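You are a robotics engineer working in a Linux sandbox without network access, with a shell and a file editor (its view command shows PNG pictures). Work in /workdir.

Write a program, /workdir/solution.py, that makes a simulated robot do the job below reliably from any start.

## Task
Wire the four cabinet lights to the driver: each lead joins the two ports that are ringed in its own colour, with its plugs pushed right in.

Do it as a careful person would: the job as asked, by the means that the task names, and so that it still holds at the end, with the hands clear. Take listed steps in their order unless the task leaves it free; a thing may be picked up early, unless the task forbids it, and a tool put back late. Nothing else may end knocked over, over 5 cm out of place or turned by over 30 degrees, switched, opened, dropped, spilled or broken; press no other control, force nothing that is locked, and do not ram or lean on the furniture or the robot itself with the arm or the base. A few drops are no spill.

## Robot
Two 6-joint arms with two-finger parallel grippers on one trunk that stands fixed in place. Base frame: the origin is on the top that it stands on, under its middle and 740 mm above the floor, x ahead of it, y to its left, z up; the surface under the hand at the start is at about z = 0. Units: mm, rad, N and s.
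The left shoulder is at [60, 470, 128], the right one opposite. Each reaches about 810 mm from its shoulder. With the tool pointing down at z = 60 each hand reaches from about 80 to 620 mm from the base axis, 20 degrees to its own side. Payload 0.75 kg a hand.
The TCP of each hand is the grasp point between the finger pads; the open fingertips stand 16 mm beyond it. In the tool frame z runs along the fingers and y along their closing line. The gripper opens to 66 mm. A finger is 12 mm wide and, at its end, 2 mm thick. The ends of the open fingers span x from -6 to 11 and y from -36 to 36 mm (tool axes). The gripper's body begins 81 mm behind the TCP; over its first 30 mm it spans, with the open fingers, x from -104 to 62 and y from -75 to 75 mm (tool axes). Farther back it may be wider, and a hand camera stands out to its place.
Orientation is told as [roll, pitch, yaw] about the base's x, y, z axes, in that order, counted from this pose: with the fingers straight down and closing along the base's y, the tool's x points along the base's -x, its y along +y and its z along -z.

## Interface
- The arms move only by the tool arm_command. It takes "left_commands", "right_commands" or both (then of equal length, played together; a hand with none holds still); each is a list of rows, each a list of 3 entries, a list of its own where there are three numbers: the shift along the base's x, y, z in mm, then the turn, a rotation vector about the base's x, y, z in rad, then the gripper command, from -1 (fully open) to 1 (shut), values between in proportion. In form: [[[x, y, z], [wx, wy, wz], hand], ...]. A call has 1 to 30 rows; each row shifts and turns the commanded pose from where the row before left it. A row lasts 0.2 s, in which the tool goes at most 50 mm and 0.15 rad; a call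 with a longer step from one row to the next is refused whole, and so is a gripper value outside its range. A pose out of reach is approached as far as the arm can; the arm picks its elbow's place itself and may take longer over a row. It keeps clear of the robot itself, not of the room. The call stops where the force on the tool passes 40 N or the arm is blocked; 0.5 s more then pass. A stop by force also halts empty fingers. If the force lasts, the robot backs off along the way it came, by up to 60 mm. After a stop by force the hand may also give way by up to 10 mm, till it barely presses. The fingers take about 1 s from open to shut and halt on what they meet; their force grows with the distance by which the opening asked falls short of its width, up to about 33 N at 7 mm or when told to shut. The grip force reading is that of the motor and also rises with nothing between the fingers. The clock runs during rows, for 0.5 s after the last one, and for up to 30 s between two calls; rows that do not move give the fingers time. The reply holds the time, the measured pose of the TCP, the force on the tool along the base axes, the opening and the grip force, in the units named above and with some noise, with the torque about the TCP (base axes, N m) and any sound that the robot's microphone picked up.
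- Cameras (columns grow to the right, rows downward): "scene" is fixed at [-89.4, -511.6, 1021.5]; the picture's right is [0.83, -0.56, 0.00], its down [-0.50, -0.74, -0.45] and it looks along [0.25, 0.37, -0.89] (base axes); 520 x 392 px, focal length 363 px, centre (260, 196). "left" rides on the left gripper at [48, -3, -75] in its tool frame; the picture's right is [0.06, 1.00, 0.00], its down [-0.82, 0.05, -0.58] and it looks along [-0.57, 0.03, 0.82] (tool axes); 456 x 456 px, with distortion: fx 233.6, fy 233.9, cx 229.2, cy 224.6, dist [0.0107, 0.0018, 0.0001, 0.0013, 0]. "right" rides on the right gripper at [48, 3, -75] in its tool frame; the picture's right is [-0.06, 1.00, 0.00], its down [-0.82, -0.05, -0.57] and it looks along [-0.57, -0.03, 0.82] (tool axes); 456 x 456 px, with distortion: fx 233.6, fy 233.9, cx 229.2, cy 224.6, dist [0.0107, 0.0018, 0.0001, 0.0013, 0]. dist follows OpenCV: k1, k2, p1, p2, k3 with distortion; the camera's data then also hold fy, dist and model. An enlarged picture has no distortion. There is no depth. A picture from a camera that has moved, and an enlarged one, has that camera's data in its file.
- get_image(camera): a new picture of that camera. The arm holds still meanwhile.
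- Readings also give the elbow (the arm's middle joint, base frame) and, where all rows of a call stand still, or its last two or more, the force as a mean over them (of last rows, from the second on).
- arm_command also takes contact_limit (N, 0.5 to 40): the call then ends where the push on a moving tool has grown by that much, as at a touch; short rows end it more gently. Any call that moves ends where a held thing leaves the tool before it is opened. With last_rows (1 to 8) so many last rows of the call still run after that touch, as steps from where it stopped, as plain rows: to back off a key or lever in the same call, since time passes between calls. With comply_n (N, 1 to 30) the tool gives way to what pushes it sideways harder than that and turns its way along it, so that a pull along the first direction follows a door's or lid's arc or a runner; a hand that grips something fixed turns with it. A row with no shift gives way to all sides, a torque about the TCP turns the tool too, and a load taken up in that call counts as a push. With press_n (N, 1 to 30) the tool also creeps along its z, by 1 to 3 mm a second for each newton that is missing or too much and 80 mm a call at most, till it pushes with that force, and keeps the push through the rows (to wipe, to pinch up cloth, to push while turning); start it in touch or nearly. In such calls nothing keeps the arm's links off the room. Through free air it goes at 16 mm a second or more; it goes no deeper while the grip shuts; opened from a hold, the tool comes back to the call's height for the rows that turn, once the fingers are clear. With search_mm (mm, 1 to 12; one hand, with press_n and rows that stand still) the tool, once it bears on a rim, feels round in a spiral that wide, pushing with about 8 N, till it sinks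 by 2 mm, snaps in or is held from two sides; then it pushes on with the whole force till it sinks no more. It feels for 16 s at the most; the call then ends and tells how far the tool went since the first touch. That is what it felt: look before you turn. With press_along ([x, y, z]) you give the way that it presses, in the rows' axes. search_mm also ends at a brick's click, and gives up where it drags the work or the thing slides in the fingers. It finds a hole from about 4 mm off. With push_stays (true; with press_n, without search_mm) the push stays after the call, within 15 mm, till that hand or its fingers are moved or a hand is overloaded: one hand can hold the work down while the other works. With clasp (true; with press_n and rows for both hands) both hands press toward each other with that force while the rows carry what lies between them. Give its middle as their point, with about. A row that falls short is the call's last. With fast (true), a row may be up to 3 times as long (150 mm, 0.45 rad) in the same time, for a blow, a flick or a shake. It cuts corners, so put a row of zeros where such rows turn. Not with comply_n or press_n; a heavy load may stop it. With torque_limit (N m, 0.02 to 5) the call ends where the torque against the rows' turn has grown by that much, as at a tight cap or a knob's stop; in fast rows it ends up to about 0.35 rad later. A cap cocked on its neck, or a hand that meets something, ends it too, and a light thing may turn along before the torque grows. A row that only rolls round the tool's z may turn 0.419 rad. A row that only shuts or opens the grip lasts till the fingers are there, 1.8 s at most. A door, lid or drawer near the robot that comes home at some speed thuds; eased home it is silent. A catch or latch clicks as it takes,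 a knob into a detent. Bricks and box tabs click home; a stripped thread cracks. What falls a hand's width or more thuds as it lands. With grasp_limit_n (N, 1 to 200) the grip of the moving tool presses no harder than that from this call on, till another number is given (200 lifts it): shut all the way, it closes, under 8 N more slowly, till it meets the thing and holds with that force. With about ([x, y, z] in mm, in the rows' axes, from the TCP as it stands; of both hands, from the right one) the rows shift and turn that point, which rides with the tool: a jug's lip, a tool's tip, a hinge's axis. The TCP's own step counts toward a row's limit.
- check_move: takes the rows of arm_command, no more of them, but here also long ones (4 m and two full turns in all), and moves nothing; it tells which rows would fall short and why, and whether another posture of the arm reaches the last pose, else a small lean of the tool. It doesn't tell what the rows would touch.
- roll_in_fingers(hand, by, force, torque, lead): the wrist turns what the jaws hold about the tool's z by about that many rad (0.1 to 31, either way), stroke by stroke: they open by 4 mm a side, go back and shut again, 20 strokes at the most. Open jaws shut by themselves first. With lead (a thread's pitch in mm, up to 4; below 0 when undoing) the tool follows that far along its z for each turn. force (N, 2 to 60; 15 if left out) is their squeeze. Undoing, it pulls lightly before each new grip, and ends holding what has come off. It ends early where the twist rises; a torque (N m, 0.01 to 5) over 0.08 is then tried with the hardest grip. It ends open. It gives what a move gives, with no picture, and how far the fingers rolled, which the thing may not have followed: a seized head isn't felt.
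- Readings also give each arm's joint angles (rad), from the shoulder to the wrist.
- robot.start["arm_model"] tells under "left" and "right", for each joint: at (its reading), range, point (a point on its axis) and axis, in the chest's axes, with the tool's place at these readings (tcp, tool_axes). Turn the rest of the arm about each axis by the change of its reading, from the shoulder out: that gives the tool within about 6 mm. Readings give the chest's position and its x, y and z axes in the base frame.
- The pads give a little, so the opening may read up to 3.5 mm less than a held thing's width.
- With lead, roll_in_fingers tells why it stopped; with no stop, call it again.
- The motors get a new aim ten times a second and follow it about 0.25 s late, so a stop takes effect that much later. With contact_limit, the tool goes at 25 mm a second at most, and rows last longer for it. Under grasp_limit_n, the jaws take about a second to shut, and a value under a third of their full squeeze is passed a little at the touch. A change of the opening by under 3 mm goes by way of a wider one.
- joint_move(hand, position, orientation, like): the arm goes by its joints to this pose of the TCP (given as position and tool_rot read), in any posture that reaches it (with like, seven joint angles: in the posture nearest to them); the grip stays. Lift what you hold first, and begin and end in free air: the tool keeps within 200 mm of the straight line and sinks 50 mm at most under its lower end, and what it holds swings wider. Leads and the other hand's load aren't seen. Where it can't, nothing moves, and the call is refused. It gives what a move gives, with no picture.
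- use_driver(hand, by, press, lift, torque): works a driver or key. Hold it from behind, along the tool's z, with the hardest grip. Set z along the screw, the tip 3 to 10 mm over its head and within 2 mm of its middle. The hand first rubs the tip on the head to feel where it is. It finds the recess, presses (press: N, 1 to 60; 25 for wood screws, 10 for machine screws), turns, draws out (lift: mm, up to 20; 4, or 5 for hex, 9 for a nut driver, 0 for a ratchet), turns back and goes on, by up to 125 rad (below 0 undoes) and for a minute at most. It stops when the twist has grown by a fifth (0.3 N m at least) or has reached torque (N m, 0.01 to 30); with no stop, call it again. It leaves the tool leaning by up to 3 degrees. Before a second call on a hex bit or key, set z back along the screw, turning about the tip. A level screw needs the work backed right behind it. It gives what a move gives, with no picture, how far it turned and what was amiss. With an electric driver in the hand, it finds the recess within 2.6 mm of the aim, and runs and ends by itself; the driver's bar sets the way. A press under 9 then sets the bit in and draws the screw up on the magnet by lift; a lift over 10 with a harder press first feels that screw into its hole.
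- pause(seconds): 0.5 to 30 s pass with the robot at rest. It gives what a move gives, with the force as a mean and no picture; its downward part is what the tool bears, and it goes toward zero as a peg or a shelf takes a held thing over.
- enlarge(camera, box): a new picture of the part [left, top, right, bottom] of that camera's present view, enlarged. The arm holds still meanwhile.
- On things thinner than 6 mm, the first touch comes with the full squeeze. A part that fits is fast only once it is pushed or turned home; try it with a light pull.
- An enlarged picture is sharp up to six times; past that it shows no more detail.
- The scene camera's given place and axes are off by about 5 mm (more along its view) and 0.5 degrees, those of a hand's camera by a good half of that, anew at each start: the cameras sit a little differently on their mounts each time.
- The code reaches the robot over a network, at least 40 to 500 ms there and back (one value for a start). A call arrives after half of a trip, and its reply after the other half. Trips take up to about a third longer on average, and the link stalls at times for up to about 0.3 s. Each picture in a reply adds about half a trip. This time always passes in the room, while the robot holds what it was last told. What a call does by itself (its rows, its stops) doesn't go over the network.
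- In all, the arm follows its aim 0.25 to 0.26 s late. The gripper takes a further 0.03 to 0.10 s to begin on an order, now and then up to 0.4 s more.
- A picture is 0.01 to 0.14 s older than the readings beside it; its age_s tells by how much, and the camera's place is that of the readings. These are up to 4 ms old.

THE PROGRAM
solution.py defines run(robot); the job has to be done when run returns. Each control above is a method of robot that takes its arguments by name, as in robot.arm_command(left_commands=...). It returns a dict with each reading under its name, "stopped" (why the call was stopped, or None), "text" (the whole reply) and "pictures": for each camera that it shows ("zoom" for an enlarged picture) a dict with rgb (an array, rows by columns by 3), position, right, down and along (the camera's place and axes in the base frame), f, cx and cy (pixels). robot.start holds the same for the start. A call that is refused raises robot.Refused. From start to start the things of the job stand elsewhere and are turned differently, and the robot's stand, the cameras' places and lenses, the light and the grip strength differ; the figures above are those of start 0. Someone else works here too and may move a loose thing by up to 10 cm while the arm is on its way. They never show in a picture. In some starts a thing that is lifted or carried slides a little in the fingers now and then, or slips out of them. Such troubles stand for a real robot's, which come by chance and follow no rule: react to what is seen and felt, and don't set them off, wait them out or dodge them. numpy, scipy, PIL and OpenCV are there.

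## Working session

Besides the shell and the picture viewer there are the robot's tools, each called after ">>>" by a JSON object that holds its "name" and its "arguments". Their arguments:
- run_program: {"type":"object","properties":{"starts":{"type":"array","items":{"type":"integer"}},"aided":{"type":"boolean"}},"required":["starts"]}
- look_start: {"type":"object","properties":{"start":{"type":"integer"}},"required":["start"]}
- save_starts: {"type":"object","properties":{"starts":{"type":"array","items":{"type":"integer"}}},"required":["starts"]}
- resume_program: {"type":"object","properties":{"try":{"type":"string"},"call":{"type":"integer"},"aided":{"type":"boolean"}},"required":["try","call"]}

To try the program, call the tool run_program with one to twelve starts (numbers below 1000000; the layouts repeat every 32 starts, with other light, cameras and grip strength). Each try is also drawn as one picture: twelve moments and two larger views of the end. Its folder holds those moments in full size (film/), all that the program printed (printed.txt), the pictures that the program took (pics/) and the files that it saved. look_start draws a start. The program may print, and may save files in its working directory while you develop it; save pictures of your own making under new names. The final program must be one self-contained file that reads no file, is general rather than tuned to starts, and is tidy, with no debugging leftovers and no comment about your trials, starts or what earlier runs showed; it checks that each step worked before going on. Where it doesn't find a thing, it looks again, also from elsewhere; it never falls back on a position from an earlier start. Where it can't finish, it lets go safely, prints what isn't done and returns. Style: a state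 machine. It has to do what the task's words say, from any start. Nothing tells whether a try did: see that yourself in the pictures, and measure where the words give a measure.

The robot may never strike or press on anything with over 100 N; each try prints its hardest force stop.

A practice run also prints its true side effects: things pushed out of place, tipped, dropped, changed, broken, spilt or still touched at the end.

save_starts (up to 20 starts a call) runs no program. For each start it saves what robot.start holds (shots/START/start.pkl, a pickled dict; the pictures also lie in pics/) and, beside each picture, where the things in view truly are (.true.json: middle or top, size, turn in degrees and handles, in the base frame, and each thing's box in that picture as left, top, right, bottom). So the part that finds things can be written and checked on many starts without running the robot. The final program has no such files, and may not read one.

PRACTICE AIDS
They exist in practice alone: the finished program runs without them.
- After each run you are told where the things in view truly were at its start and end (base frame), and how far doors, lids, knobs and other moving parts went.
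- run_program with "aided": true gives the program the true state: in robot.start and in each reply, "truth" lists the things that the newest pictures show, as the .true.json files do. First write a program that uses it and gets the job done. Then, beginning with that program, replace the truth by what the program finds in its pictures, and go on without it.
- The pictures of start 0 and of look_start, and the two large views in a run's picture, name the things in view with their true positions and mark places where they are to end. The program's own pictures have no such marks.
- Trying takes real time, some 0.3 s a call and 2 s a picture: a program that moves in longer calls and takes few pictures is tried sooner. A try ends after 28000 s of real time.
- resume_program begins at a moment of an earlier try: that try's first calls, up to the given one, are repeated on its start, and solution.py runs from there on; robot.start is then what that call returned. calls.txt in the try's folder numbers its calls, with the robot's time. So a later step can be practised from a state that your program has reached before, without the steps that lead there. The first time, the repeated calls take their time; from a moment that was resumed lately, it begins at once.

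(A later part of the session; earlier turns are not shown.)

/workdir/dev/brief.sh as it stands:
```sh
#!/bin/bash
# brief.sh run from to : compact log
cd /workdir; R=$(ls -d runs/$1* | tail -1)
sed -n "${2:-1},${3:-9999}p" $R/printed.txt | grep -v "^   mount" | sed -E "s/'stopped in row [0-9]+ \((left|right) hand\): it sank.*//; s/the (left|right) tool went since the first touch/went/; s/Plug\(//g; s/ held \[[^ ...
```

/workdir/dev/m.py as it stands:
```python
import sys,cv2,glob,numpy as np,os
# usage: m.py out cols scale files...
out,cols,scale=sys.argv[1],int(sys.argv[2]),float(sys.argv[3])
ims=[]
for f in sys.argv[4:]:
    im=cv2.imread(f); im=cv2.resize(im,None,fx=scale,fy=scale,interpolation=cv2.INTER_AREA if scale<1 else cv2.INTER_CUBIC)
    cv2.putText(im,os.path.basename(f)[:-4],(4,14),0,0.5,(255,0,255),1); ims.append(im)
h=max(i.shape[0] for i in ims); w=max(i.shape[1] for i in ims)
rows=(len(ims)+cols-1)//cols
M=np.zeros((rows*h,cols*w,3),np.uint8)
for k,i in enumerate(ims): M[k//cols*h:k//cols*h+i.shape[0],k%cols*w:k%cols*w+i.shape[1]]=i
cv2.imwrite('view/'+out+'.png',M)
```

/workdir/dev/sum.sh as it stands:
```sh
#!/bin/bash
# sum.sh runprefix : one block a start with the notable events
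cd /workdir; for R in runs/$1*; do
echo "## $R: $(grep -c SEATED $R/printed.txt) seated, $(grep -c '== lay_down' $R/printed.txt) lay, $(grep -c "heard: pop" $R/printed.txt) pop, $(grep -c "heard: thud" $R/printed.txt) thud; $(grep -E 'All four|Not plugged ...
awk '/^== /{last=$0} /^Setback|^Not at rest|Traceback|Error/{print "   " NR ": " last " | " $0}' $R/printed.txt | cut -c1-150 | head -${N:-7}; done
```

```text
== choose t738 pic207 right red 4
== find t738 pic207 right red 4
   mount [array([ 3.5, -1.2, -1.3])] 5
   spot red [Plug([315.6 140.2  34.6] brg 40 dip -2 q0.77)]
== approach t741 pic209 right red 4
Setback: no grip on the red plug is within reach
== recover t741 pic209 right red 4
== survey t741 pic209 right red 4
   panel (array([260.9,  34. ,  10.3]), -95, 'yrbgrygb')
== choose t746 pic210 right red 4
== find t746 pic210 right red 4
   mount [array([ 3.5, -1.2, -1.3])] 5
   spot red []
   mount [array([ 6.3,  0.9, -6.1])] 6
   spot red []
   mount [array([ 6.3,  0.9, -6.1])] 6
   spot red []
   mount [array([ 6.3,  0.9, -6.1])] 6
   spot red []
   mount [array([ 3.4, -1.2, -1.3])] 7
   spot red []
   mount [array([ 3.2, -1.4, -0.5])] 8
   spot red []
   mount [array([ 3.7, -1.1, -1.5])] 9
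   spot red [Plug([313.3  38.   28. ] brg -47 dip 4 q0.77)]
== approach t793 pic234 right red 4
Setback: no grip on the red plug is within reach
== finish t793 pic234 right red 4
Not plugged in: red at the light

start 8: the program ran to its end; ended at 1015 s after 707 calls; force stops 0; side effects: none; picture: runs/024_start8/film.png
truly, at the start (base frame, mm): red light lead middle [407.0, 583.0, 3.0]; red barrel plug middle [367.0, 488.0, 7.0], turned -134.0 degrees; red barrel plug middle [408.0, 480.0, 7.0], turned -179.0 degrees; yellow light lead middle [298.0, 575.0, 3.0]; yellow barrel plug middle [221.0, 506.0, 7.0], turned -47.0 degrees; yellow barrel plug middle [255.0, 481.0, 7.0], turned 156.0 degrees; green light lead middle [386.0, -451.0, 3.0]; green barrel plug middle [376.0, -348.0, 7.0], turned -9.0 degrees; blue light lead middle [286.0, -501.0, 3.0]; cabinet light panel middle [276.0, 31.0, 21.0], turned -92.0 degrees
truly, at the end (base frame, mm): red light lead middle [266.0, 95.0, 45.0]; red barrel plug middle [270.0, 242.0, 8.0], turned 177.0 degrees; red barrel plug middle [202.0, 46.0, 56.0], turned -91.0 degrees; yellow light lead middle [289.0, 84.0, 60.0]; yellow barrel plug middle [208.0, 95.0, 55.0], turned -33.0 degrees; yellow barrel plug middle [277.0, 63.0, 47.0], turned -116.0 degrees; green light lead middle [276.0, -50.0, 67.0]; green barrel plug middle [190.0, -54.0, 55.0], turned -136.0 degrees; green barrel plug middle [265.0, -37.0, 47.0], turned -79.0 degrees; blue light lead middle [189.0, -60.0, 66.0]; blue barrel plug middle [196.0, -4.0, 55.0], turned -79.0 degrees; cabinet light panel middle [253.0, 15.0, 21.0], turned -97.0 degrees
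4
   mount [array([-2.6,  1.7, -0.2])] 6
   spot red []
   mount [array([-2.6,  1.7, -0.6])] 7
   spot red []
   mount [array([-2.7,  2. , -0.4])] 8
   spot red []
   mount [array([-2.5,  1.8, -0.5])] 9
   spot red []
   mount [array([-2.4,  1.8, -0.8])] 10
   spot red []
   mount [array([-2.4,  1.8, -0.8])] 10
   spot red [Plug([275.4 251.7  -2.3] brg 80 dip 9 q1.00)]
== approach t906 pic212 right red 4
Setback: no grip on the red plug is within reach
== recover t906 pic212 right red 4
== survey t906 pic212 right red 4
   panel (array([243.3,  12.6,   1.4]), -99, 'yrbgrygb')
== choose t911 pic213 right red 4
== survey t920 pic213 left red 4
   panel (array([258.5,   2.4,   0.4]), -97, 'yrbgrygb')
== choose t926 pic214 left red 4
== find t926 pic214 left red 4
   mount [array([-1.5, -0.6, -2.5])] 5
   spot red [Plug([283.7 249.4  -2.4] brg 81 dip 9 q1.00)]
== approach t930 pic216 left red 4
   again Plug([271.5 243.6   5.3] brg 79 dip -2 q0.90) tool [278.8 232.   89.2]
Setback: the red plug has slid to where the hand has no room
== recover t939 pic217 left red 4
== survey t942 pic217 left red 4
   panel (array([256.6,   1.6,   0.9]), -97, 'yrbgrygb')
== choose t949 pic218 left red 4
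== find t949 pic218 left red 4
   mount [array([-1.6, -0.5, -2.2])] 6
   spot red [Plug([282.4 249.6   0.7] brg 81 dip 10 q1.00)]
== approach t953 pic220 left red 4
   again Plug([271.6 243.7   4.9] brg 79 dip -2 q0.92) tool [279.9 231.5  94.5]
Setback: the red plug has slid to where the hand has no room
== recover t964 pic221 left red 4
== survey t966 pic221 left red 4
   panel (array([258. ,   1.1,   0. ]), -97, 'yrbgrygb')
== choose t973 pic222 left red 4
== find t973 pic222 left red 4
   mount [array([-1.6, -0.5, -2.2])] 6
   spot red [Plug([276.8 243.8   0.2] brg 80 dip 9 q1.00)]
== approach t980 pic224 left red 4
   again Plug([271.7 242.8   5.7] brg 80 dip -3 q1.00) tool [268.7 225.7  95.1]
Setback: the red plug has slid to where the hand has no room
== recover t984 pic225 left red 4
== survey t986 pic225 left red 4
   panel (array([258.1,   1.1,  -0.7]), -97, 'yrbgrygb')
== choose t993 pic226 left red 4
== find t993 pic226 left red 4
   mount [array([-1.6, -0.5, -2.2])] 6
   spot red [Plug([283.2 246.1  -3.7] brg 81 dip 10 q1.00)]
== approach t997 pic228 left red 4
   again Plug([271.9 243.9   5. ] brg 79 dip -2 q0.92) tool [279.3 230.6  88.9]
Setback: the red plug has slid to where the hand has no room
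== finish t1004 pic229 left red 4
Not plugged in: red at the light

start 9: the program ran to its end; ended at 496 s after 437 calls; force stops 0; side effects: none; picture: runs/024_start9/film.png
truly, at the start (base frame, mm): red light lead middle [424.0, 558.0, 3.0]; red barrel plug middle [377.0, 466.0, 7.0], turned -139.0 degrees; red barrel plug middle [418.0, 455.0, 7.0], turned 177.0 degrees; yellow light lead middle [266.0, 566.0, 3.0]; yellow barrel plug middle [223.0, 472.0, 7.0], turned -23.0 degrees; yellow barrel plug middle [264.0, 463.0, 7.0], turned 180.0 degrees; green light lead middle [412.0, -502.0, 3.0]; green barrel plug middle [396.0, -400.0, 7.0], turned -6.0 degrees; blue light lead middle [240.0, -471.0, 3.0]; cabinet light panel middle [266.0, 76.0, 21.0], turned -105.0 degrees
truly, at the end (base frame, mm): red light lead middle [315.0, 164.0, 60.0]; red barrel plug middle [220.0, 115.0, 54.0], turned -85.0 degrees; yellow light lead middle [349.0, 152.0, 44.0]; yellow barrel plug middle [312.0, 284.0, 11.0], turned -122.0 degrees; yellow barrel plug middle [298.0, 120.0, 46.0], turned -124.0 degrees; green light lead middle [267.0, 13.0, 69.0]; green barrel plug middle [271.0, 24.0, 47.0], turned -59.0 degrees; blue light lead middle [276.0, 88.0, 85.0]; blue barrel plug middle [366.0, 0.0, 11.0], turned -39.0 degrees; blue barrel plug middle [207.0, 67.0, 55.0], turned -83.0 degrees; cabinet light panel middle [266.0, 77.0, 21.0], turned -105.0 degrees
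  6.8  45.6] F [ -5.7 -10.1  -7.1] gap 27.1 q5 1.94 ['right hand out of reach, approached as far as the arm can: row 1 (row 1: joint 2, 3 at its end (1 is at the sh']
Setback: a move of the right arm ended early
== recover t485 pic129 right blue 7
      r t486 n8 [369.5   6.7  59.5] F [ 8.6 11.2  6.2] gap 27.1 q5 1.98 ['right hand out of reach, approached as far as the arm can: row 1 (row 1: joint 2, 3 at its end (1 is at the sh']
Setback: a move of the right arm ended early
== recover t486 pic129 right blue 7
      r t486 n7 [368.8   5.1  57. ] F [ 5.7 10.4  3.5] gap 27.1 q5 1.98 ['right hand out of reach, approached as far as the arm can: row 1 (row 1: joint 2, 3 at its end (1 is at the sh']
Setback: a move of the right arm ended early
== recover t486 pic129 right blue 7
      r t487 n7 [368.2   4.1  53.3] F [-4.8 -6.5 -3.7] gap 27.1 q5 1.98 ['right hand out of reach, approached as far as the arm can: row 1 (row 1: joint 2, 3 at its end (1 is at the sh']
Setback: a move of the right arm ended early
== recover t487 pic129 right blue 7
      r t488 n7 [366.5   2.   46.9] F [ 0.8  2.3 -3.2] gap 27.1 q5 1.96 ['right hand out of reach, approached as far as the arm can: row 1 (row 1: joint 2, 3 at its end (1 is at the sh']
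Setback: a move of the right arm ended early
== recover t488 pic129 right blue 7
      r t489 n8 [366.9   2.4  59.7] F [7.  9.2 4.5] gap 27.1 q5 1.99 ['right hand out of reach, approached as far as the arm can: row 1 (row 1: joint 2, 3 at its end (1 is at the sh']
Setback: a move of the right arm ended early
== recover t489 pic129 right blue 7
      r t490 n7 [366.3   1.1  60.4] F [6.7 9.8 5.8] gap 27.1 q5 2.00 ['right hand out of reach, approached as far as the arm can: row 1 (row 1: joint 2, 3 at its end (1 is at the sh']
Setback: a move of the right arm ended early
== recover t490 pic129 right blue 7
      r t491 n6 [365.4  -0.   60.4] F [ 6.8 11.1  5.7] gap 27.1 q5 2.01 ['right hand out of reach, approached as far as the arm can: row 1 (row 1: joint 2, 3 at its end (1 is at the sh']
Setback: a move of the right arm ended early
== finish t491 pic129 right blue 7
      r t493 n7 [363.6  -2.   58.2] F [5.6 8.9 3.9] gap 27.1 q5 2.02 ['right hand out of reach, approached as far as the arm can: row 1 (row 1: joint 2, 3 at its end (1 is at the sh']
While clearing the hands: a move of the right arm ended early
While clearing the hands: the right arm has no way to its rest
Not plugged in: yellow at the driver, red at the light, blue at the light

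start 10: the program ran to its end; ended at 770 s after 644 calls; force stops 0; side effects: none; picture: runs/024_start10/film.png
truly, at the start (base frame, mm): red light lead middle [340.0, 493.0, 3.0]; red barrel plug middle [311.0, 394.0, 7.0], turned -129.0 degrees; red barrel plug middle [353.0, 391.0, 7.0], turned -173.0 degrees; yellow light lead middle [288.0, 558.0, 3.0]; yellow barrel plug middle [236.0, 469.0, 7.0], turned -29.0 degrees; yellow barrel plug middle [276.0, 455.0, 7.0], turned 174.0 degrees; green light lead middle [341.0, -531.0, 3.0]; green barrel plug middle [308.0, -434.0, 7.0], turned -163.0 degrees; green barrel plug middle [349.0, -429.0, 7.0], turned -19.0 degrees; blue light lead middle [260.0, -559.0, 3.0]; cabinet light panel middle [276.0, -57.0, 21.0], turned -77.0 degrees
truly, at the end (base frame, mm): red light lead middle [278.0, -1.0, 64.0]; red barrel plug middle [260.0, 95.0, 47.0], turned -117.0 degrees; red barrel plug middle [217.0, -44.0, 55.0], turned -102.0 degrees; yellow light lead middle [279.0, 1.0, 63.0]; yellow barrel plug middle [282.0, -3.0, 46.0], turned -116.0 degrees; yellow barrel plug middle [206.0, 5.0, 55.0], turned 134.0 degrees; green light lead middle [322.0, -106.0, 77.0]; green barrel plug middle [240.0, -142.0, 56.0], turned -118.0 degrees; green barrel plug middle [305.0, -101.0, 47.0], turned -43.0 degrees; blue light lead middle [307.0, -105.0, 75.0]; blue barrel plug middle [328.0, -199.0, 47.0], turned -5.0 degrees; blue barrel plug middle [229.0, -93.0, 55.0], turned -87.0 degrees; cabinet light panel middle [276.0, -56.0, 21.0], turned -77.0 degrees; folded green work t-shirt middle [192.0, 768.0, 29.0], turned -89.0 degrees
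[226.4 183.2   6.5] brg 37 dip 2 q0.99) tool [212.6 175.6  16.2]
   again Plug([223.  185.2   7. ] brg 49 dip 4 q1.00) tool [210.9 174.3  16.3]
   again Plug([222.7 185.1   6.7] brg 49 dip 4 q1.00) tool [211.5 173.8  16.3]
   again Plug([222.7 185.6   6.5] brg 49 dip 4 q0.92) tool [212.2 173.7  16.2]
   again Plug([222.9 185.5   6.3] brg 50 dip 4 q0.88) tool [212.5 173.4  16.2]
   again Plug([222.9 185.2   5.9] brg 49 dip 8 q1.00) tool [209.4 167.3  16.3]
   grip held [21.3  0.2 18.6] ang 27.2 ahead 13.1 q1.00 True
== carry t707 pic181 left red 4
   grip held [21.8  0.2 17.9] ang 25.1 ahead 13.3 q0.98 True
== align t714 pic182 left red 4
    port [258.7  96.6  31.4] q1.00 off along 7.9 across 0.3 h 34.6 az 70 held [21.8  0.2 17.9] ang 25.1 ahead 13.3 q0.98
    port [256.4  95.7  32.9] q0.85 off along 1.2 across -0.1 h 19.2 az 70 held [21.5  0.1 18.4] ang 25.1 ahead 13.2 q0.94
    port [256.2  95.5  33. ] q0.74 off along 1.4 across 1.1 h 2.2 az 70 held [21.5  0.1 18.5] ang 25.2 ahead 13.3 q0.83
    port [256.1  95.2  33. ] q0.74 off along 1.3 across 0.5 h 2.7 az 70 held [21.5  0.1 18.4] ang 25.2 ahead 13.2 q0.90
== insert t720 pic186 left red 4
    port [256.   95.4  33.1] q0.63 off along -0.2 across 0.2 h -1.7 az 70 held [21.6 -0.1 18.5] ang 25.4 ahead 13.3 q0.83
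    port [256.1  95.4  33.2] q0.63 off along -0.4 across 0.2 h -3.3 az 70 held [21.6 -0.1 18.5] ang 25.5 ahead 13.3 q0.77
== push t723 pic188 left red 4
      push [258.7 101.7  64.7] F 9.5 q5 1.05
      push [258.8 101.7  64.3] F 10.1 q5 1.04
      push [258.4 101.8  63.6] F 11.8 q5 1.04
      l t727 n1 [258.2 101.3  60.8] F [-5.8  5.6  8.5] gap 11.5 q5 1.03 ['heard: snap']
      push [258.2 101.3  60.8] F 8.5 q5 1.03
    SEATED red off along -1.3 across -0.8 h -9.3
== release t727 pic188 left red 4
    examine 4 pic189 q0.50 True 
== survey t733 pic189 left red 4
   panel (array([279.4, -50.8,  -0.8]), -77, 'yrbgrygb')
== choose t740 pic190 left red 4
== inspect t740 pic190 left red 4
    examine 0 pic192 q0.56 True 
    examine 1 pic193 q0.54 True 
    examine 4 pic194 q0.54 None 
    examine 5 pic195 q0.56 None 
    examine 4 pic197 q0.56 True 
    examine 5 pic198 q0.56 True 
    examine 2 pic200 None None 
    examine 3 pic201 q0.56 True 
    examine 6 pic202 q0.56 None 
    examine 7 pic203 q0.50 True 
    examine 2 pic205 None None 
    examine 6 pic206 q0.56 True 
    examine 2 pic208 q0.44 None 
    examine 2 pic210 q0.56 True 
== finish t761 pic210 left red 4
All four lights are wired.

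start 11: the program ran to its end; ended at 1074 s after 785 calls; force stops 0; side effects: none; picture: runs/024_start11/film.png
truly, at the start (base frame, mm): red light lead middle [454.0, 523.0, 4.0]; red barrel plug middle [460.0, 421.0, 6.0], turned -163.0 degrees; yellow light lead middle [403.0, 502.0, 3.0]; yellow barrel plug middle [346.0, 416.0, 7.0], turned -43.0 degrees; yellow barrel plug middle [386.0, 399.0, 7.0], turned 164.0 degrees; green light lead middle [606.0, -482.0, 3.0]; green barrel plug middle [540.0, -403.0, 7.0], turned -142.0 degrees; green barrel plug middle [577.0, -383.0, 7.0], turned 1.0 degrees; blue light lead middle [376.0, -524.0, 3.0]; blue barrel plug middle [330.0, -431.0, 7.0], turned -29.0 degrees; blue barrel plug middle [371.0, -421.0, 7.0], turned 2.0 degrees; cabinet light panel middle [407.0, -33.0, 21.0], turned -71.0 degrees
truly, at the end (base frame, mm): red light lead middle [390.0, 37.0, 48.0]; red barrel plug middle [351.0, 176.0, 10.0], turned -163.0 degrees; red barrel plug middle [348.0, -27.0, 55.0], turned -82.0 degrees; yellow light lead middle [444.0, 70.0, 39.0]; yellow barrel plug middle [409.0, 20.0, 47.0], turned -118.0 degrees; green light lead middle [449.0, -98.0, 58.0]; green barrel plug middle [441.0, -75.0, 47.0], turned -73.0 degrees; green barrel plug middle [381.0, -122.0, 55.0], turned 26.0 degrees; blue light lead middle [398.0, -140.0, 50.0]; blue barrel plug middle [327.0, -273.0, 7.0], turned -26.0 degrees; blue barrel plug middle [365.0, -74.0, 55.0], turned -90.0 degrees; folded green work t-shirt middle [292.0, 768.0, 29.0], turned -89.0 degrees; cabinet light panel middle [408.0, -33.0, 21.0], turned -71.0 degrees; folded green work t-shirt middle [299.0, 771.0, 9.0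], turned -91.0 degrees
72, 'yrbgrygb')
== choose t949 pic208 right blue 7
== find t949 pic208 right blue 7
   mount [array([ 2.8, -3.1, -3.3])] 9
   spot blue [Plug([ 315.8 -273.9    0.5] brg -113 dip 8 q1.00)]
== approach t952 pic210 right blue 7
   again Plug([ 319.7 -277.     4.1] brg -114 dip 8 q0.92) tool [ 322.9 -264.4   94.3]
    angle 12
== grasp t963 pic211 right blue 7
   again Plug([ 320.3 -278.8    6.2] brg -114 dip 11 q0.81) tool [ 328.8 -263.6   38.8]
   again Plug([ 321.  -278.9    6.4] brg -114 dip 2 q0.80) tool [ 325.4 -264.1   20.3]
   again Plug([ 320.4 -278.3    7. ] brg -115 dip -3 q0.71) tool [ 327.  -263.7   18.4]
   again Plug([ 320.1 -278.5    5.6] brg -115 dip 6 q0.72) tool [ 328.1 -263.3   17.2]
   again Plug([ 320.7 -278.8    8.1] brg -114 dip -3 q0.71) tool [ 328.1 -265.6   17.1]
   again Plug([ 320.4 -277.9    5.8] brg -115 dip 0 q0.74) tool [ 328.1 -263.6   16.9]
   grip held [11.7 -0.3 17.8] ang 21.4 ahead 4.0 q0.93 False
== lay_down t979 pic218 right blue 7
    angle 31
== grasp t998 pic218 right blue 7
   again Plug([ 319.3 -284.5    4.2] brg -110 dip -1 q0.61) tool [ 320.2 -280.6   14.4]
Setback: the blue plug has slid to where the hand has no room
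== recover t998 pic219 right blue 7
== survey t1006 pic219 right blue 7
   panel (array([400.6, -27.6,   2.8]), -72, 'yrbgrygb')
== choose t1012 pic220 right blue 7
== find t1012 pic220 right blue 7
   mount [array([ 2.6, -3.1, -3.1])] 10
   spot blue [Plug([ 319.  -279.9    6.5] brg -111 dip 3 q1.00)]
== approach t1017 pic222 right blue 7
   again Plug([ 319.1 -282.     3.3] brg -111 dip 4 q1.00) tool [ 322.2 -266.7   99.1]
    angle 12
== grasp t1027 pic223 right blue 7
   again Plug([ 320.2 -283.5    5.7] brg -111 dip 6 q0.88) tool [ 324.7 -266.6   37. ]
   again Plug([ 320.7 -283.8    7.2] brg -112 dip -3 q0.85) tool [ 326.7 -269.5   18.6]
   again Plug([ 320.3 -283.8    5.8] brg -111 dip 6 q0.81) tool [ 326.7 -268.2   17.4]
   again Plug([ 320.8 -283.7    7.6] brg -112 dip -3 q0.86) tool [ 327.4 -269.    17.2]
   again Plug([ 320.5 -282.9    7.7] brg -112 dip -8 q0.63) tool [ 327.6 -267.5   16.9]
   grip held [11.8 -0.3 17.8] ang 21.4 ahead 4.1 q0.94 False
== lay_down t1040 pic229 right blue 7
    angle 31
== grasp t1060 pic229 right blue 7
   again Plug([ 318.7 -288.9    4.4] brg -105 dip 1 q0.82) tool [ 319.7 -280.6   14.2]
Setback: the blue plug has slid to where the hand has no room
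== finish t1060 pic230 right blue 7
Not plugged in: yellow at the driver, red at the light, blue at the light

start 12: the program ran to its end; ended at 821 s after 638 calls; force stops 0; side effects: none; picture: runs/024_start12/film.png
truly, at the start (base frame, mm): red light lead middle [317.0, 590.0, 3.0]; red barrel plug middle [336.0, 489.0, 7.0], turned -101.0 degrees; red barrel plug middle [375.0, 505.0, 7.0], turned -145.0 degrees; yellow light lead middle [233.0, 539.0, 3.0]; yellow barrel plug middle [223.0, 436.0, 7.0], turned -4.0 degrees; yellow barrel plug middle [265.0, 441.0, 7.0], turned -161.0 degrees; green light lead middle [325.0, -448.0, 4.0]; green barrel plug middle [337.0, -348.0, 6.0], turned -17.0 degrees; green barrel plug middle [377.0, -356.0, 6.0], turned -20.0 degrees; blue light lead middle [253.0, -468.0, 4.0]; blue barrel plug middle [234.0, -361.0, 6.0], turned 176.0 degrees; blue barrel plug middle [276.0, -374.0, 6.0], turned -175.0 degrees; cabinet light panel middle [258.0, -9.0, 21.0], turned -90.0 degrees
truly, at the end (base frame, mm): red light lead middle [292.0, 78.0, 65.0]; red barrel plug middle [284.0, 151.0, 47.0], turned -118.0 degrees; red barrel plug middle [211.0, 25.0, 55.0], turned -81.0 degrees; yellow light lead middle [290.0, 40.0, 70.0]; yellow barrel plug middle [211.0, 76.0, 55.0], turned -90.0 degrees; yellow barrel plug middle [284.0, 50.0, 46.0], turned -146.0 degrees; green light lead middle [300.0, -69.0, 63.0]; green barrel plug middle [211.0, -75.0, 54.0], turned -131.0 degrees; green barrel plug middle [284.0, -50.0, 47.0], turned 128.0 degrees; blue light lead middle [281.0, -55.0, 67.0]; blue barrel plug middle [285.0, -150.0, 47.0], turned -12.0 degrees; blue barrel plug middle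 [211.0, -25.0, 55.0], turned -70.0 degrees
]
== approach t709 pic170 left red 4
   again Plug([266.2 275.4   3.7] brg 101 dip -1 q1.00) tool [290.7 272.9  91.4]
    angle 24
== grasp t723 pic171 left red 4
   again Plug([266.1 269.5   5.9] brg 100 dip 3 q1.00) tool [271.8 256.3  37.2]
   again Plug([265.5 268.6   7.2] brg 100 dip -2 q0.88) tool [269.6 251.   17.7]
   again Plug([266.1 268.3   6.6] brg 100 dip 4 q1.00) tool [270.  249.9  17.5]
   grip held [12.8 -0.1 17.6] ang 27.5 ahead 5.1 q0.88 True
== carry t733 pic175 left red 4
   grip held [13.2 -0.2 17.1] ang 25.8 ahead 5.2 q0.67 True
== align t740 pic176 left red 4
    port [284.4 159.5  17.9] q0.87 off along 13.8 across -39.1 h 58.1 az 60 held [13.2 -0.2 17.1] ang 25.8 ahead 5.2 q0.67
    port [269.5 154.2  19.1] q0.83 off along 11.8 across -10.7 h 16.2 az 60 held [12.9 -0.3 17.6] ang 25.9 ahead 5.1 q0.74
    port [269.9 152.7  20.4] q0.83 off along 1.9 across 0.0 h 18.0 az 60 held [13.  -0.1 17.6] ang 25.8 ahead 5.2 q0.67
    port [268.  152.8  20.8] q0.69 off along 2.4 across -2.6 h 1.1 az 60 held [13.  -0.1 17.6] ang 25.8 ahead 5.2 q0.80
    port [268.4 152.7  20.9] q0.76 off along 0.3 across -0.6 h 2.7 az 60 held [13.  -0.  17.5] ang 25.9 ahead 5.2 q0.80
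== insert t753 pic181 left red 4
    port [267.7 152.3  21.4] q0.56 off along -0.3 across -0.5 h -1.7 az 60 held [13.1 -0.  17.5] ang 25.8 ahead 5.2 q0.80
    port [267.3 152.1  21.5] q0.54 off along -0.1 across 0.1 h -2.7 az 60 held [13.3 -0.2 17.3] ang 26.0 ahead 5.3 q0.88
== push t757 pic183 left red 4
      push [269.2 160.3  47.4] F 9.1 q5 1.18
      push [269.3 160.2  45.9] F 12.3 q5 1.19
      l t761 n1 [269.3 160.   42.8] F [-8.5  7.  11.7] gap 11.8 q5 1.19 ['heard: snap']
      push [269.3 160.   42.8] F 11.7 q5 1.19
    SEATED red off along -1.2 across 1.7 h -7.9
== release t761 pic183 left red 4
    examine 4 pic184 q0.50 True 
== survey t768 pic184 left red 4
   panel None
   panel (array([288. ,  -5.3,   6.5]), -93, 'yrbgrygb')
== choose t777 pic186 left red 4
== inspect t777 pic186 left red 4
    examine 0 pic188 q0.56 True 
    examine 1 pic189 q0.48 True 
    examine 4 pic190 q0.56 None 
    examine 5 pic191 q0.56 True 
    examine 4 pic193 q0.56 True 
    examine 2 pic195 q0.48 None 
    examine 3 pic196 q0.54 True 
    examine 6 pic197 q0.56 None 
    examine 7 pic198 q0.44 True 
    examine 2 pic200 q0.43 True 
    examine 6 pic201 q0.56 None 
    examine 6 pic203 None None 
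    examine 6 pic205 q0.56 None 
== finish t811 pic205 left red 4
All four lights are wired.

start 13: the program ran to its end; ended at 386 s after 274 calls; force stops 0; side effects: none; picture: runs/024_start13/film.png
truly, at the start (base frame, mm): red light lead middle [362.0, 568.0, 3.0]; red barrel plug middle [312.0, 478.0, 7.0], turned -141.0 degrees; red barrel plug middle [352.0, 466.0, 7.0], turned 174.0 degrees; yellow light lead middle [258.0, 570.0, 3.0]; yellow barrel plug middle [234.0, 470.0, 7.0], turned -12.0 degrees; yellow barrel plug middle [276.0, 468.0, 7.0], turned -169.0 degrees; green light lead middle [400.0, -503.0, 3.0]; green barrel plug middle [352.0, -413.0, 7.0], turned -154.0 degrees; green barrel plug middle [392.0, -401.0, 7.0], turned -11.0 degrees; blue light lead middle [238.0, -501.0, 3.0]; blue barrel plug middle [228.0, -399.0, 7.0], turned -46.0 degrees; blue barrel plug middle [270.0, -404.0, 7.0], turned -19.0 degrees; cabinet light panel middle [261.0, 96.0, 21.0], turned -77.0 degrees
truly, at the end (base frame, mm): red light lead middle [362.0, 568.0, 3.0]; yellow light lead middle [258.0, 570.0, 3.0]; green light lead middle [400.0, -503.0, 3.0]; green barrel plug middle [352.0, -413.0, 7.0], turned -154.0 degrees; green barrel plug middle [392.0, -401.0, 7.0], turned -11.0 degrees; blue light lead middle [238.0, -501.0, 3.0]; blue barrel plug middle [228.0, -399.0, 7.0], turned -46.0 degrees; blue barrel plug middle [270.0, -404.0, 7.0], turned -19.0 degrees; cabinet light panel middle [261.0, 96.0, 21.0], turned -77.0 degrees
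ic56 left None None
== survey t242 pic56 left None None
   panel (array([276. ,  -7. ,   0.9]), -77, 'bg??ygb?')
   panel (array([275.2,  -7.7,   1.1]), -76, 'bg??ygb?')
   panel (array([277.5,  -6.8,   3.9]), -76, 'bg??ygb?')
   panel (array([275.4,  -7.4,   3.7]), -76, 'bg??ygb?')
   panel (array([276.2,  -7.6,   3.7]), -76, 'bg??ygb?')
   panel (array([277. ,  -6.8,   3.7]), -76, 'bg??ygb?')
Setback: the panel's ports can't be made out
== recover t270 pic62 left None None
== survey t270 pic62 left None None
   panel (array([276.1,  -7.2,   1.2]), -77, 'bg??ygb?')
   panel (array([275.3,  -7.8,   1.3]), -76, 'bg??ygb?')
   panel (array([277.1,  -6.6,   3.8]), -76, 'bg??ygb?')
   panel (array([275.1,  -7.4,   3.7]), -76, 'bg??ygb?')
   panel (array([275.8,  -7.4,   4.1]), -76, 'bg??ygb?')
   panel (array([276.9,  -6.8,   3.6]), -76, 'bg??ygb?')
Setback: the panel's ports can't be made out
== recover t297 pic68 left None None
== survey t297 pic68 left None None
   panel (array([276. ,  -7.1,   1. ]), -77, 'bg??ygb?')
   panel (array([275.3,  -7.7,   1.2]), -76, 'bg??ygb?')
   panel (array([277.5,  -6.6,   3.7]), -76, 'bg??ygb?')
   panel (array([275.3,  -7.6,   3.8]), -76, 'bg??ygb?')
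   panel (array([275.9,  -7.7,   3.7]), -76, 'bg??ygb?')
   panel (array([277. ,  -6.7,   3.8]), -76, 'bg??ygb?')
Setback: the panel's ports can't be made out
== recover t324 pic74 left None None
== survey t324 pic74 left None None
   panel (array([275.7,  -8. ,   1.7]), -77, 'bg??ygb?')
   panel (array([275.8,  -6.9,   0.8]), -76, 'bg??ygb?')
   panel (array([277.5,  -6.7,   3.7]), -76, 'bg??ygb?')
   panel (array([275.1,  -7.4,   3.9]), -76, 'bg??ygb?')
   panel (array([276.3,  -7.6,   3.7]), -76, 'bg??ygb?')
   panel (array([277.3,  -6.7,   4. ]), -76, 'bg??ygb?')
Setback: the panel's ports can't be made out
== recover t352 pic80 left None None
== survey t352 pic80 left None None
   panel (array([275.8,  -8.1,   2.1]), -76, 'bg??ygb?')
   panel (array([275. ,  -7.9,   0.9]), -76, 'bg??ygb?')
   panel (array([277.4,  -6.6,   3.6]), -76, 'bg??ygb?')
   panel (array([275.3,  -7.3,   3.4]), -76, 'bg??ygb?')
   panel (array([275.8,  -7.6,   3.8]), -76, 'bg??ygb?')
   panel (array([277.1,  -6.7,   3.9]), -76, 'bg??ygb?')
Setback: the panel's ports can't be made out
== finish t379 pic86 left None None
Not plugged in: blue at the driver, green at the driver, a plug at the driver, a plug at the driver, yellow at the light, green at the light, blue at the light, a plug at the light
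```

```bash
cd /workdir; N=14 dev/sum.sh 024
```

```text
## runs/024_start0: 5 seated, 0 lay, 0 pop, 0 thud; Not plugged in: yellow at the driver, red at the light, blue at the light
   204: == approach t449 pic114 right blue 7 | Setback: no grip on the blue plug is within reach
   213: == approach t457 pic117 right blue 7 | Setback: no grip on the blue plug is within reach
   227: == approach t477 pic122 left blue 7 | Setback: the blue plug has slid to where the hand has no room
   237: == approach t498 pic127 left blue 7 | Setback: the blue plug has slid to where the hand has no room
   246: == approach t519 pic131 left blue 7 | Setback: no grip on the blue plug is within reach
   258: == approach t540 pic135 right blue 7 | Setback: no grip on the blue plug is within reach
   268: == approach t548 pic139 right blue 7 | Setback: no grip on the blue plug is within reach
   281: == approach t569 pic143 left blue 7 | Setback: the blue plug has slid to where the hand has no room
   291: == approach t589 pic148 left blue 7 | Setback: the blue plug has slid to where the hand has no room
   300: == approach t610 pic152 left blue 7 | Setback: no grip on the blue plug is within reach
   312: == approach t632 pic156 right blue 7 | Setback: no grip on the blue plug is within reach
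   321: == approach t639 pic159 right blue 7 | Setback: no grip on the blue plug is within reach
   334: == approach t659 pic163 left blue 7 | Setback: the blue plug has slid to where the hand has no room
## runs/024_start1: 6 seated, 1 lay, 0 pop, 0 thud; Not plugged in: yellow at the driver, red at the light
   251: == approach t592 pic130 left yellow 0 | Setback: the yellow plug has slid to where the hand has no room
   261: == approach t614 pic134 left yellow 0 | Setback: the yellow plug has slid to where the hand has no room
   271: == approach t642 pic138 left yellow 0 | Setback: the yellow plug has slid to where the hand has no room
   281: == approach t662 pic142 left yellow 0 | Setback: the yellow plug has slid to where the hand has no room
   291: == approach t684 pic146 left yellow 0 | Setback: the yellow plug has slid to where the hand has no room
   312: == approach t767 pic170 right yellow 0 | Setback: the yellow plug has slid to where the hand has no room
   329: == approach t831 pic194 right yellow 0 | Setback: the yellow plug isn't where it was
   354: == approach t960 pic237 right yellow 0 | Setback: no grip on the yellow plug is within reach
   367: == approach t982 pic241 left yellow 0 | Setback: the yellow plug has slid to where the hand has no room
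   377: == approach t1004 pic245 left yellow 0 | Setback: the yellow plug has slid to where the hand has no room
   390: == grasp t1044 pic250 left yellow 0 | Setback: the yellow plug has slid to where the hand has no room
   400: == approach t1058 pic254 left yellow 0 | Setback: the yellow plug has slid to where the hand has no room
   413: == grasp t1095 pic259 left yellow 0 | Setback: the yellow plug has slid to where the hand has no room
## runs/024_start10: 8 seated, 2 lay, 0 pop, 0 thud; All four lights are wired.
   234: == approach t411 pic112 left yellow 0 | Setback: the yellow plug has slid to where the hand has no room
   244: == approach t432 pic116 left yellow 0 | Setback: the yellow plug has slid to where the hand has no room
   254: == approach t457 pic120 left yellow 0 | Setback: the yellow plug has slid to where the hand has no room
   297: == approach t527 pic140 left red 4 | Setback: the red plug has slid to where the hand has no room
   307: == approach t547 pic144 left red 4 | Setback: the red plug has slid to where the hand has no room
   317: == approach t571 pic148 left red 4 | Setback: the red plug has slid to where the hand has no room
   327: == approach t585 pic152 left red 4 | Setback: the red plug has slid to where the hand has no room
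   337: == approach t602 pic156 left red 4 | Setback: the red plug has slid to where the hand has no room
   349: == approach t633 pic162 right red 4 | Setback: no grip on the red plug is within reach
   358: == approach t643 pic165 right red 4 | Setback: no grip on the red plug is within reach
## runs/024_start11: 5 seated, 8 lay, 0 pop, 0 thud; Not plugged in: yellow at the driver, red at the light, blue at the light
   172: == insert t378 pic88 right green 6 | Setback: the green plug didn't find its hole
   177: == carry t402 pic99 right green 6 | Setback: a move of the right arm ended early
   235: == grasp t541 pic128 right green 3 | Setback: the green plug isn't where it was
   291: == grasp t678 pic158 right blue 7 | Setback: the blue plug has slid to where the hand has no room
   311: == grasp t734 pic167 right blue 7 | Setback: the blue plug has slid to where the hand has no room
   321: == approach t752 pic172 right blue 7 | Setback: the blue plug has slid to where the hand has no room
   344: == grasp t819 pic185 right blue 7 | Setback: the blue plug has slid to where the hand has no room
   366: == grasp t881 pic197 right blue 7 | Setback: the blue plug isn't where it was
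   378: == approach t920 pic203 left blue 7 | Setback: no grip on the blue plug is within reach
   387: == approach t930 pic206 left blue 7 | Setback: no grip on the blue plug is within reach
   413: == grasp t998 pic218 right blue 7 | Setback: the blue plug has slid to where the hand has no room
   435: == grasp t1060 pic229 right blue 7 | Setback: the blue plug has slid to where the hand has no room
## runs/024_start12: 8 seated, 1 lay, 0 pop, 0 thud; All four lights are wired.
   96: == push t229 pic56 left yellow 5 | Setback: the yellow plug didn't snap in
## runs/024_start13: 0 seated, 0 lay, 0 pop, 0 thud; Not plugged in: blue at the driver, green at the driver, a plug at the driver, a plug at the driver, yellow at the light, green at the light, blue at the light, a plug at the light
   18: == survey t22 pic8 left None None | Setback: the panel's ports can't be made out
   27: == survey t52 pic14 left None None | Setback: the panel's ports can't be made out
   36: == survey t79 pic20 left None None | Setback: the panel's ports can't be made out
   45: == survey t106 pic26 left None None | Setback: the panel's ports can't be made out
   54: == survey t133 pic32 left None None | Setback: the panel's ports can't be made out
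   63: == survey t160 pic38 left None None | Setback: the panel's ports can't be made out
   72: == survey t188 pic44 left None None | Setback: the panel's ports can't be made out
   81: == survey t215 pic50 left None None | Setback: the panel's ports can't be made out
   90: == survey t242 pic56 left None None | Setback: the panel's ports can't be made out
   99: == survey t270 pic62 left None None | Setback: the panel's ports can't be made out
   108: == survey t297 pic68 left None None | Setback: the panel's ports can't be made out
   117: == survey t324 pic74 left None None | Setback: the panel's ports can't be made out
   126: == survey t352 pic80 left None None | Setback: the panel's ports can't be made out
## runs/024_start2: 8 seated, 4 lay, 0 pop, 0 thud; All four lights are wired.
   156: == push t296 pic75 right green 6 | Setback: the green plug didn't snap in
   184: == push t344 pic87 right green 6 | Setback: the green plug didn't snap in
   189: == survey t358 pic88 right green 6 | Setback: a move of the right arm ended early
   272: == approach t534 pic129 right blue 7 | Setback: the blue plug has slid to where the hand has no room
   322: == approach t639 pic151 left yellow 0 | Setback: the yellow plug has slid to where the hand has no room
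   332: == approach t660 pic155 left yellow 0 | Setback: the yellow plug has slid to where the hand has no room
## runs/024_start3: 9 seated, 1 lay, 0 pop, 0 thud; All four lights are wired.
   35: == find t31 pic9 left green 3 | Setback: no loose green plug is to be seen
   58: == approach t211 pic64 left green 3 | Setback: no grip on the green plug is within reach
   64: == find t218 pic65 left green 3 | Setback: the left arm has no place to look from
   139: == insert t358 pic100 right green 6 | Setback: the green plug didn't find its hole
   384: == approach t865 pic235 right blue 7 | Setback: the blue plug has slid to where the hand has no room
   404: == grasp t929 pic245 right blue 7 | Setback: the blue plug isn't where it was
## runs/024_start4: 6 seated, 1 lay, 0 pop, 0 thud; Not plugged in: yellow at the driver, red at the light
   161: == approach t346 pic77 right green 3 | Setback: the green plug has slid to where the hand has no room
   251: == approach t557 pic125 left yellow 0 | Setback: the yellow plug has slid to where the hand has no room
   261: == approach t578 pic129 left yellow 0 | Setback: the yellow plug has slid to where the hand has no room
   271: == approach t604 pic133 left yellow 0 | Setback: the yellow plug has slid to where the hand has no room
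   281: == approach t623 pic137 left yellow 0 | Setback: the yellow plug has slid to where the hand has no room
   291: == approach t643 pic141 left yellow 0 | Setback: the yellow plug has slid to where the hand has no room
   303: == approach t684 pic146 right yellow 0 | Setback: no grip on the yellow plug is within reach
   314: == approach t709 pic155 right yellow 0 | Setback: no grip on the yellow plug is within reach
   327: == approach t731 pic159 left yellow 0 | Setback: the yellow plug has slid to where the hand has no room
   337: == approach t753 pic163 left yellow 0 | Setback: the yellow plug has slid to where the hand has no room
   347: == approach t780 pic167 left yellow 0 | Setback: the yellow plug has slid to where the hand has no room
   357: == approach t798 pic171 left yellow 0 | Setback: the yellow plug has slid to where the hand has no room
   367: == approach t819 pic175 left yellow 0 | Setback: the yellow plug has slid to where the hand has no room
## runs/024_start5: 7 seated, 0 lay, 0 pop, 0 thud; Not plugged in: red at the light
   152: == push t249 pic74 right green 6 | Setback: the green plug didn't snap in
   183: == approach t300 pic87 right green 3 | Setback: the green plug has slid to where the hand has no room
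   198: == grasp t328 pic92 right green 3 | Setback: the green plug has slid to where the hand has no room
   208: == approach t344 pic98 right green 3 | Setback: the green plug has slid to where the hand has no room
   256: == approach t431 pic122 right blue 7 | Setback: the blue plug has slid to where the hand has no room
   266: == approach t454 pic126 right blue 7 | Setback: the blue plug has slid to where the hand has no room
   349: == approach t608 pic175 left red 4 | Setback: the red plug isn't where it was
   358: == approach t630 pic180 left red 4 | Setback: the red plug isn't where it was
   371: == approach t670 pic192 left red 4 | Setback: the red plug isn't where it was
   380: == approach t691 pic197 left red 4 | Setback: the red plug isn't where it was
   389: == approach t710 pic202 left red 4 | Setback: the red plug isn't where it was
   402: == approach t741 pic209 right red 4 | Setback: no grip on the red plug is within reach
   423: == approach t793 pic234 right red 4 | Setback: no grip on the red plug is within reach
## runs/024_start8: 7 seated, 1 lay, 0 pop, 0 thud; Not plugged in: red at the light
   220: == grasp t504 pic110 right blue 7 | Setback: the blue plug has slid to where the hand has no room
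   260: == push t573 pic129 right blue 7 | Setback: the blue plug didn't snap in
   333: == approach t734 pic162 left red 4 | Setback: the red plug has slid to where the hand has no room
   344: == approach t759 pic167 left red 4 | Setback: the red plug has slid to where the hand has no room
   354: == approach t783 pic171 left red 4 | Setback: the red plug has slid to where the hand has no room
   364: == approach t801 pic175 left red 4 | Setback: the red plug has slid to where the hand has no room
   374: == approach t822 pic179 left red 4 | Setback: the red plug has slid to where the hand has no room
   388: == approach t861 pic191 right red 4 | Setback: no grip on the red plug is within reach
   407: == approach t906 pic212 right red 4 | Setback: no grip on the red plug is within reach
   420: == approach t930 pic216 left red 4 | Setback: the red plug has slid to where the hand has no room
   430: == approach t953 pic220 left red 4 | Setback: the red plug has slid to where the hand has no room
   440: == approach t980 pic224 left red 4 | Setback: the red plug has slid to where the hand has no room
   450: == approach t997 pic228 left red 4 | Setback: the red plug has slid to where the hand has no room
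## runs/024_start9: 6 seated, 0 lay, 0 pop, 0 thud; Not plugged in: yellow at the driver, red at the light, blue at the light
   245: == grasp t453 pic122 right blue 7 | Setback: the blue plug isn't where it was
   259: == grasp t479 pic128 right blue 7 | Setback: a move of the right arm ended early
   262: == recover t482 pic129 right blue 7 | Setback: a move of the right arm ended early
   265: == recover t483 pic129 right blue 7 | Setback: a move of the right arm ended early
   268: == recover t484 pic129 right blue 7 | Setback: a move of the right arm ended early
   271: == recover t485 pic129 right blue 7 | Setback: a move of the right arm ended early
   274: == recover t486 pic129 right blue 7 | Setback: a move of the right arm ended early
   277: == recover t486 pic129 right blue 7 | Setback: a move of the right arm ended early
   280: == recover t487 pic129 right blue 7 | Setback: a move of the right arm ended early
   283: == recover t488 pic129 right blue 7 | Setback: a move of the right arm ended early
   286: == recover t489 pic129 right blue 7 | Setback: a move of the right arm ended early
   289: == recover t490 pic129 right blue 7 | Setback: a move of the right arm ended early
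```

```bash
cd /workdir; cat dev/pics.sh; cat dev/lib.py; ls runs/024_start1/pics | head -5; W=170 dev/brief.sh 024_start1 240 275
```

```text
#!/bin/bash
# pics.sh rundir cols scale picnumbers... (numbers as in the trace, 1-based after the start pictures)
cd /workdir; R=$(ls -d runs/$1* | tail -1); c=$2; s=$3; shift 3
L=($(ls $R/pics/*.png | tail -n +4)); F=""
for k in "$@"; do F="$F ${L[$((k-1))]}"; done
python3 dev/m.py a $c $s $F
import sys,glob,json,pickle,time,os
exec(''.join(open(f).read() for f in sorted(glob.glob('/workdir/src/p*.py'))),globals())
np.set_printoptions(precision=2,suppress=True,linewidth=200)
def loadpic(f):
    c=json.load(open(f.replace('.png','.json'))); c['rgb']=cv2.imread(f)[...,::-1].copy(); return c
def loadview(f): return View(loadpic(f))
def canvas(v,k=2): return cv2.resize(np.clip(v.rgb,0,255).astype(np.uint8),None,fx=k,fy=k,interpolation=cv2.INTER_CUBIC)
def dots(im,px,col=(255,0,255),k=2,r=1):
    for p in np.asarray(px).reshape(-1,2): cv2.circle(im,(int((p[0]+.5)*k*16-8),int((p[1]+.5)*k*16-8)),r*16,col,-1,cv2.LINE_AA,4)
def mont(ims,cols,path='view/a.png',scale=1):
    h=max(i.shape[0] for i in ims); w=max(i.shape[1] for i in ims); rows=(len(ims)+cols-1)//cols
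    M=np.zeros((rows*h,cols*w,3),np.uint8)
    for k,i in enumerate(ims): M[k//cols*h:k//cols*h+i.shape[0],k%cols*w:k%cols*w+i.shape[1]]=i
    if scale!=1: M=cv2.resize(M,None,fx=scale,fy=scale,interpolation=cv2.INTER_AREA)
    cv2.imwrite('/workdir/'+path,M[...,::-1])
class Fake:
    def __init__(s,start): s.start=start
def fake_arm(side,view,start=0,shift=np.zeros(3)):
    """arm whose tool pose is derived from a view's camera pose"""
    d=pickle.load(open(f'/workdir/shots/{start%32}/start.pkl','rb')); a=Arm(Fake(d),side); v0=View(d['pictures'][side])
    Rct=a.axes.T@v0.axes; c=a.axes.T@(v0.pos-a.pos)
    a.axes=view.axes@Rct.T; a.pos=view.pos-a.axes@c; view.pos=view.pos+a.axes@shift; return a
def pics(run): 
    R=sorted(glob.glob(f'/workdir/runs/{run}*'))[-1]; return [None]+sorted(glob.glob(R+'/pics/*.png'))[3:]
def arm_for(run,side,err=(0,0,0)):
    s=int(sorted(glob.glob(f'/workdir/runs/{run}*'))[-1].split('start')[1]); d=pickle.load(open(f'/workdir/shots/{s%32}/start.pkl','rb'))
    a=Arm(Fake(d),side,[]); a.mount_errors=[np.array(err,float)]; return a
000_left.json
000_left.png
000_right.json
000_right.png
000_scene.json
```

View /workdir/runs/024_start1/film.png

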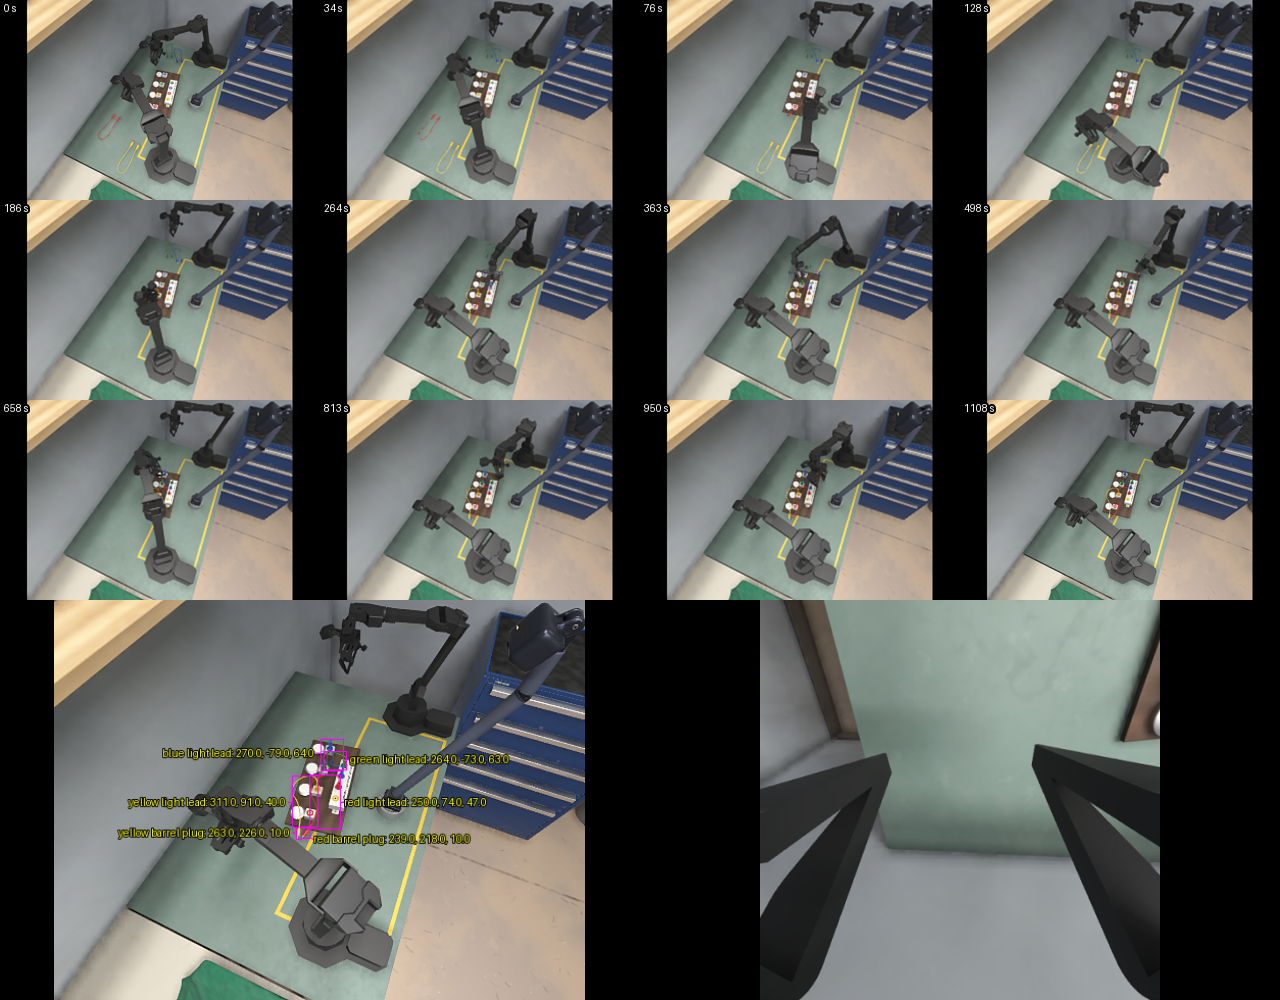

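```bash
cd /workdir; sed -n 240,262p runs/024_start1/printed.txt | cut -c1-150; P(){ R=runs/$1; L=($(ls $R/pics/*.png | tail -n +4)); shift; for k in "$@"; do echo -n "${L[$((k-1))]} "; done; }; python3 dev/m.py a 4 0.7 $(P 024_start1 129 130 131) $(P 024_start5 196 197 198 199) $(P 024_start0 147 148 149)  $(P 024_start11 222 230)
```

```text
== survey t569 pic126 right blue 7
   panel (array([241.4,  -1.6,   6.9]), -85, 'yrbgrygb')
== choose t577 pic127 right blue 7
== survey t582 pic127 left yellow 0
   panel (array([257.4,  -0.6,  -1.9]), -82, 'yrbgrygb')
== choose t588 pic128 left yellow 0
== find t588 pic128 left yellow 0
   mount [array([ 3.7, -0.1,  2.1])] 4
   spot yellow [Plug([266.4 242.6  -3.3] brg 103 dip 17 q1.00)]
== approach t592 pic130 left yellow 0
   again Plug([262.2 241.3   7.7] brg 102 dip -6 q0.80) tool [271.2 229.1  89.7]
Setback: the yellow plug has slid to where the hand has no room
== recover t601 pic131 left yellow 0
== survey t603 pic131 left yellow 0
   panel (array([257.4,  -0.9,  -2.2]), -82, 'yrbgrygb')
== choose t610 pic132 left yellow 0
== find t610 pic132 left yellow 0
   mount [array([ 3.6, -0.1,  2.1])] 5
   spot yellow [Plug([266.3 244.3  -3.5] brg 103 dip 17 q0.98)]
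== approach t614 pic134 left yellow 0
   again Plug([262.3 241.4   7.8] brg 102 dip -7 q0.84) tool [271.  229.8  91. ]
Setback: the yellow plug has slid to where the hand has no room
== recover t626 pic135 left yellow 0
```

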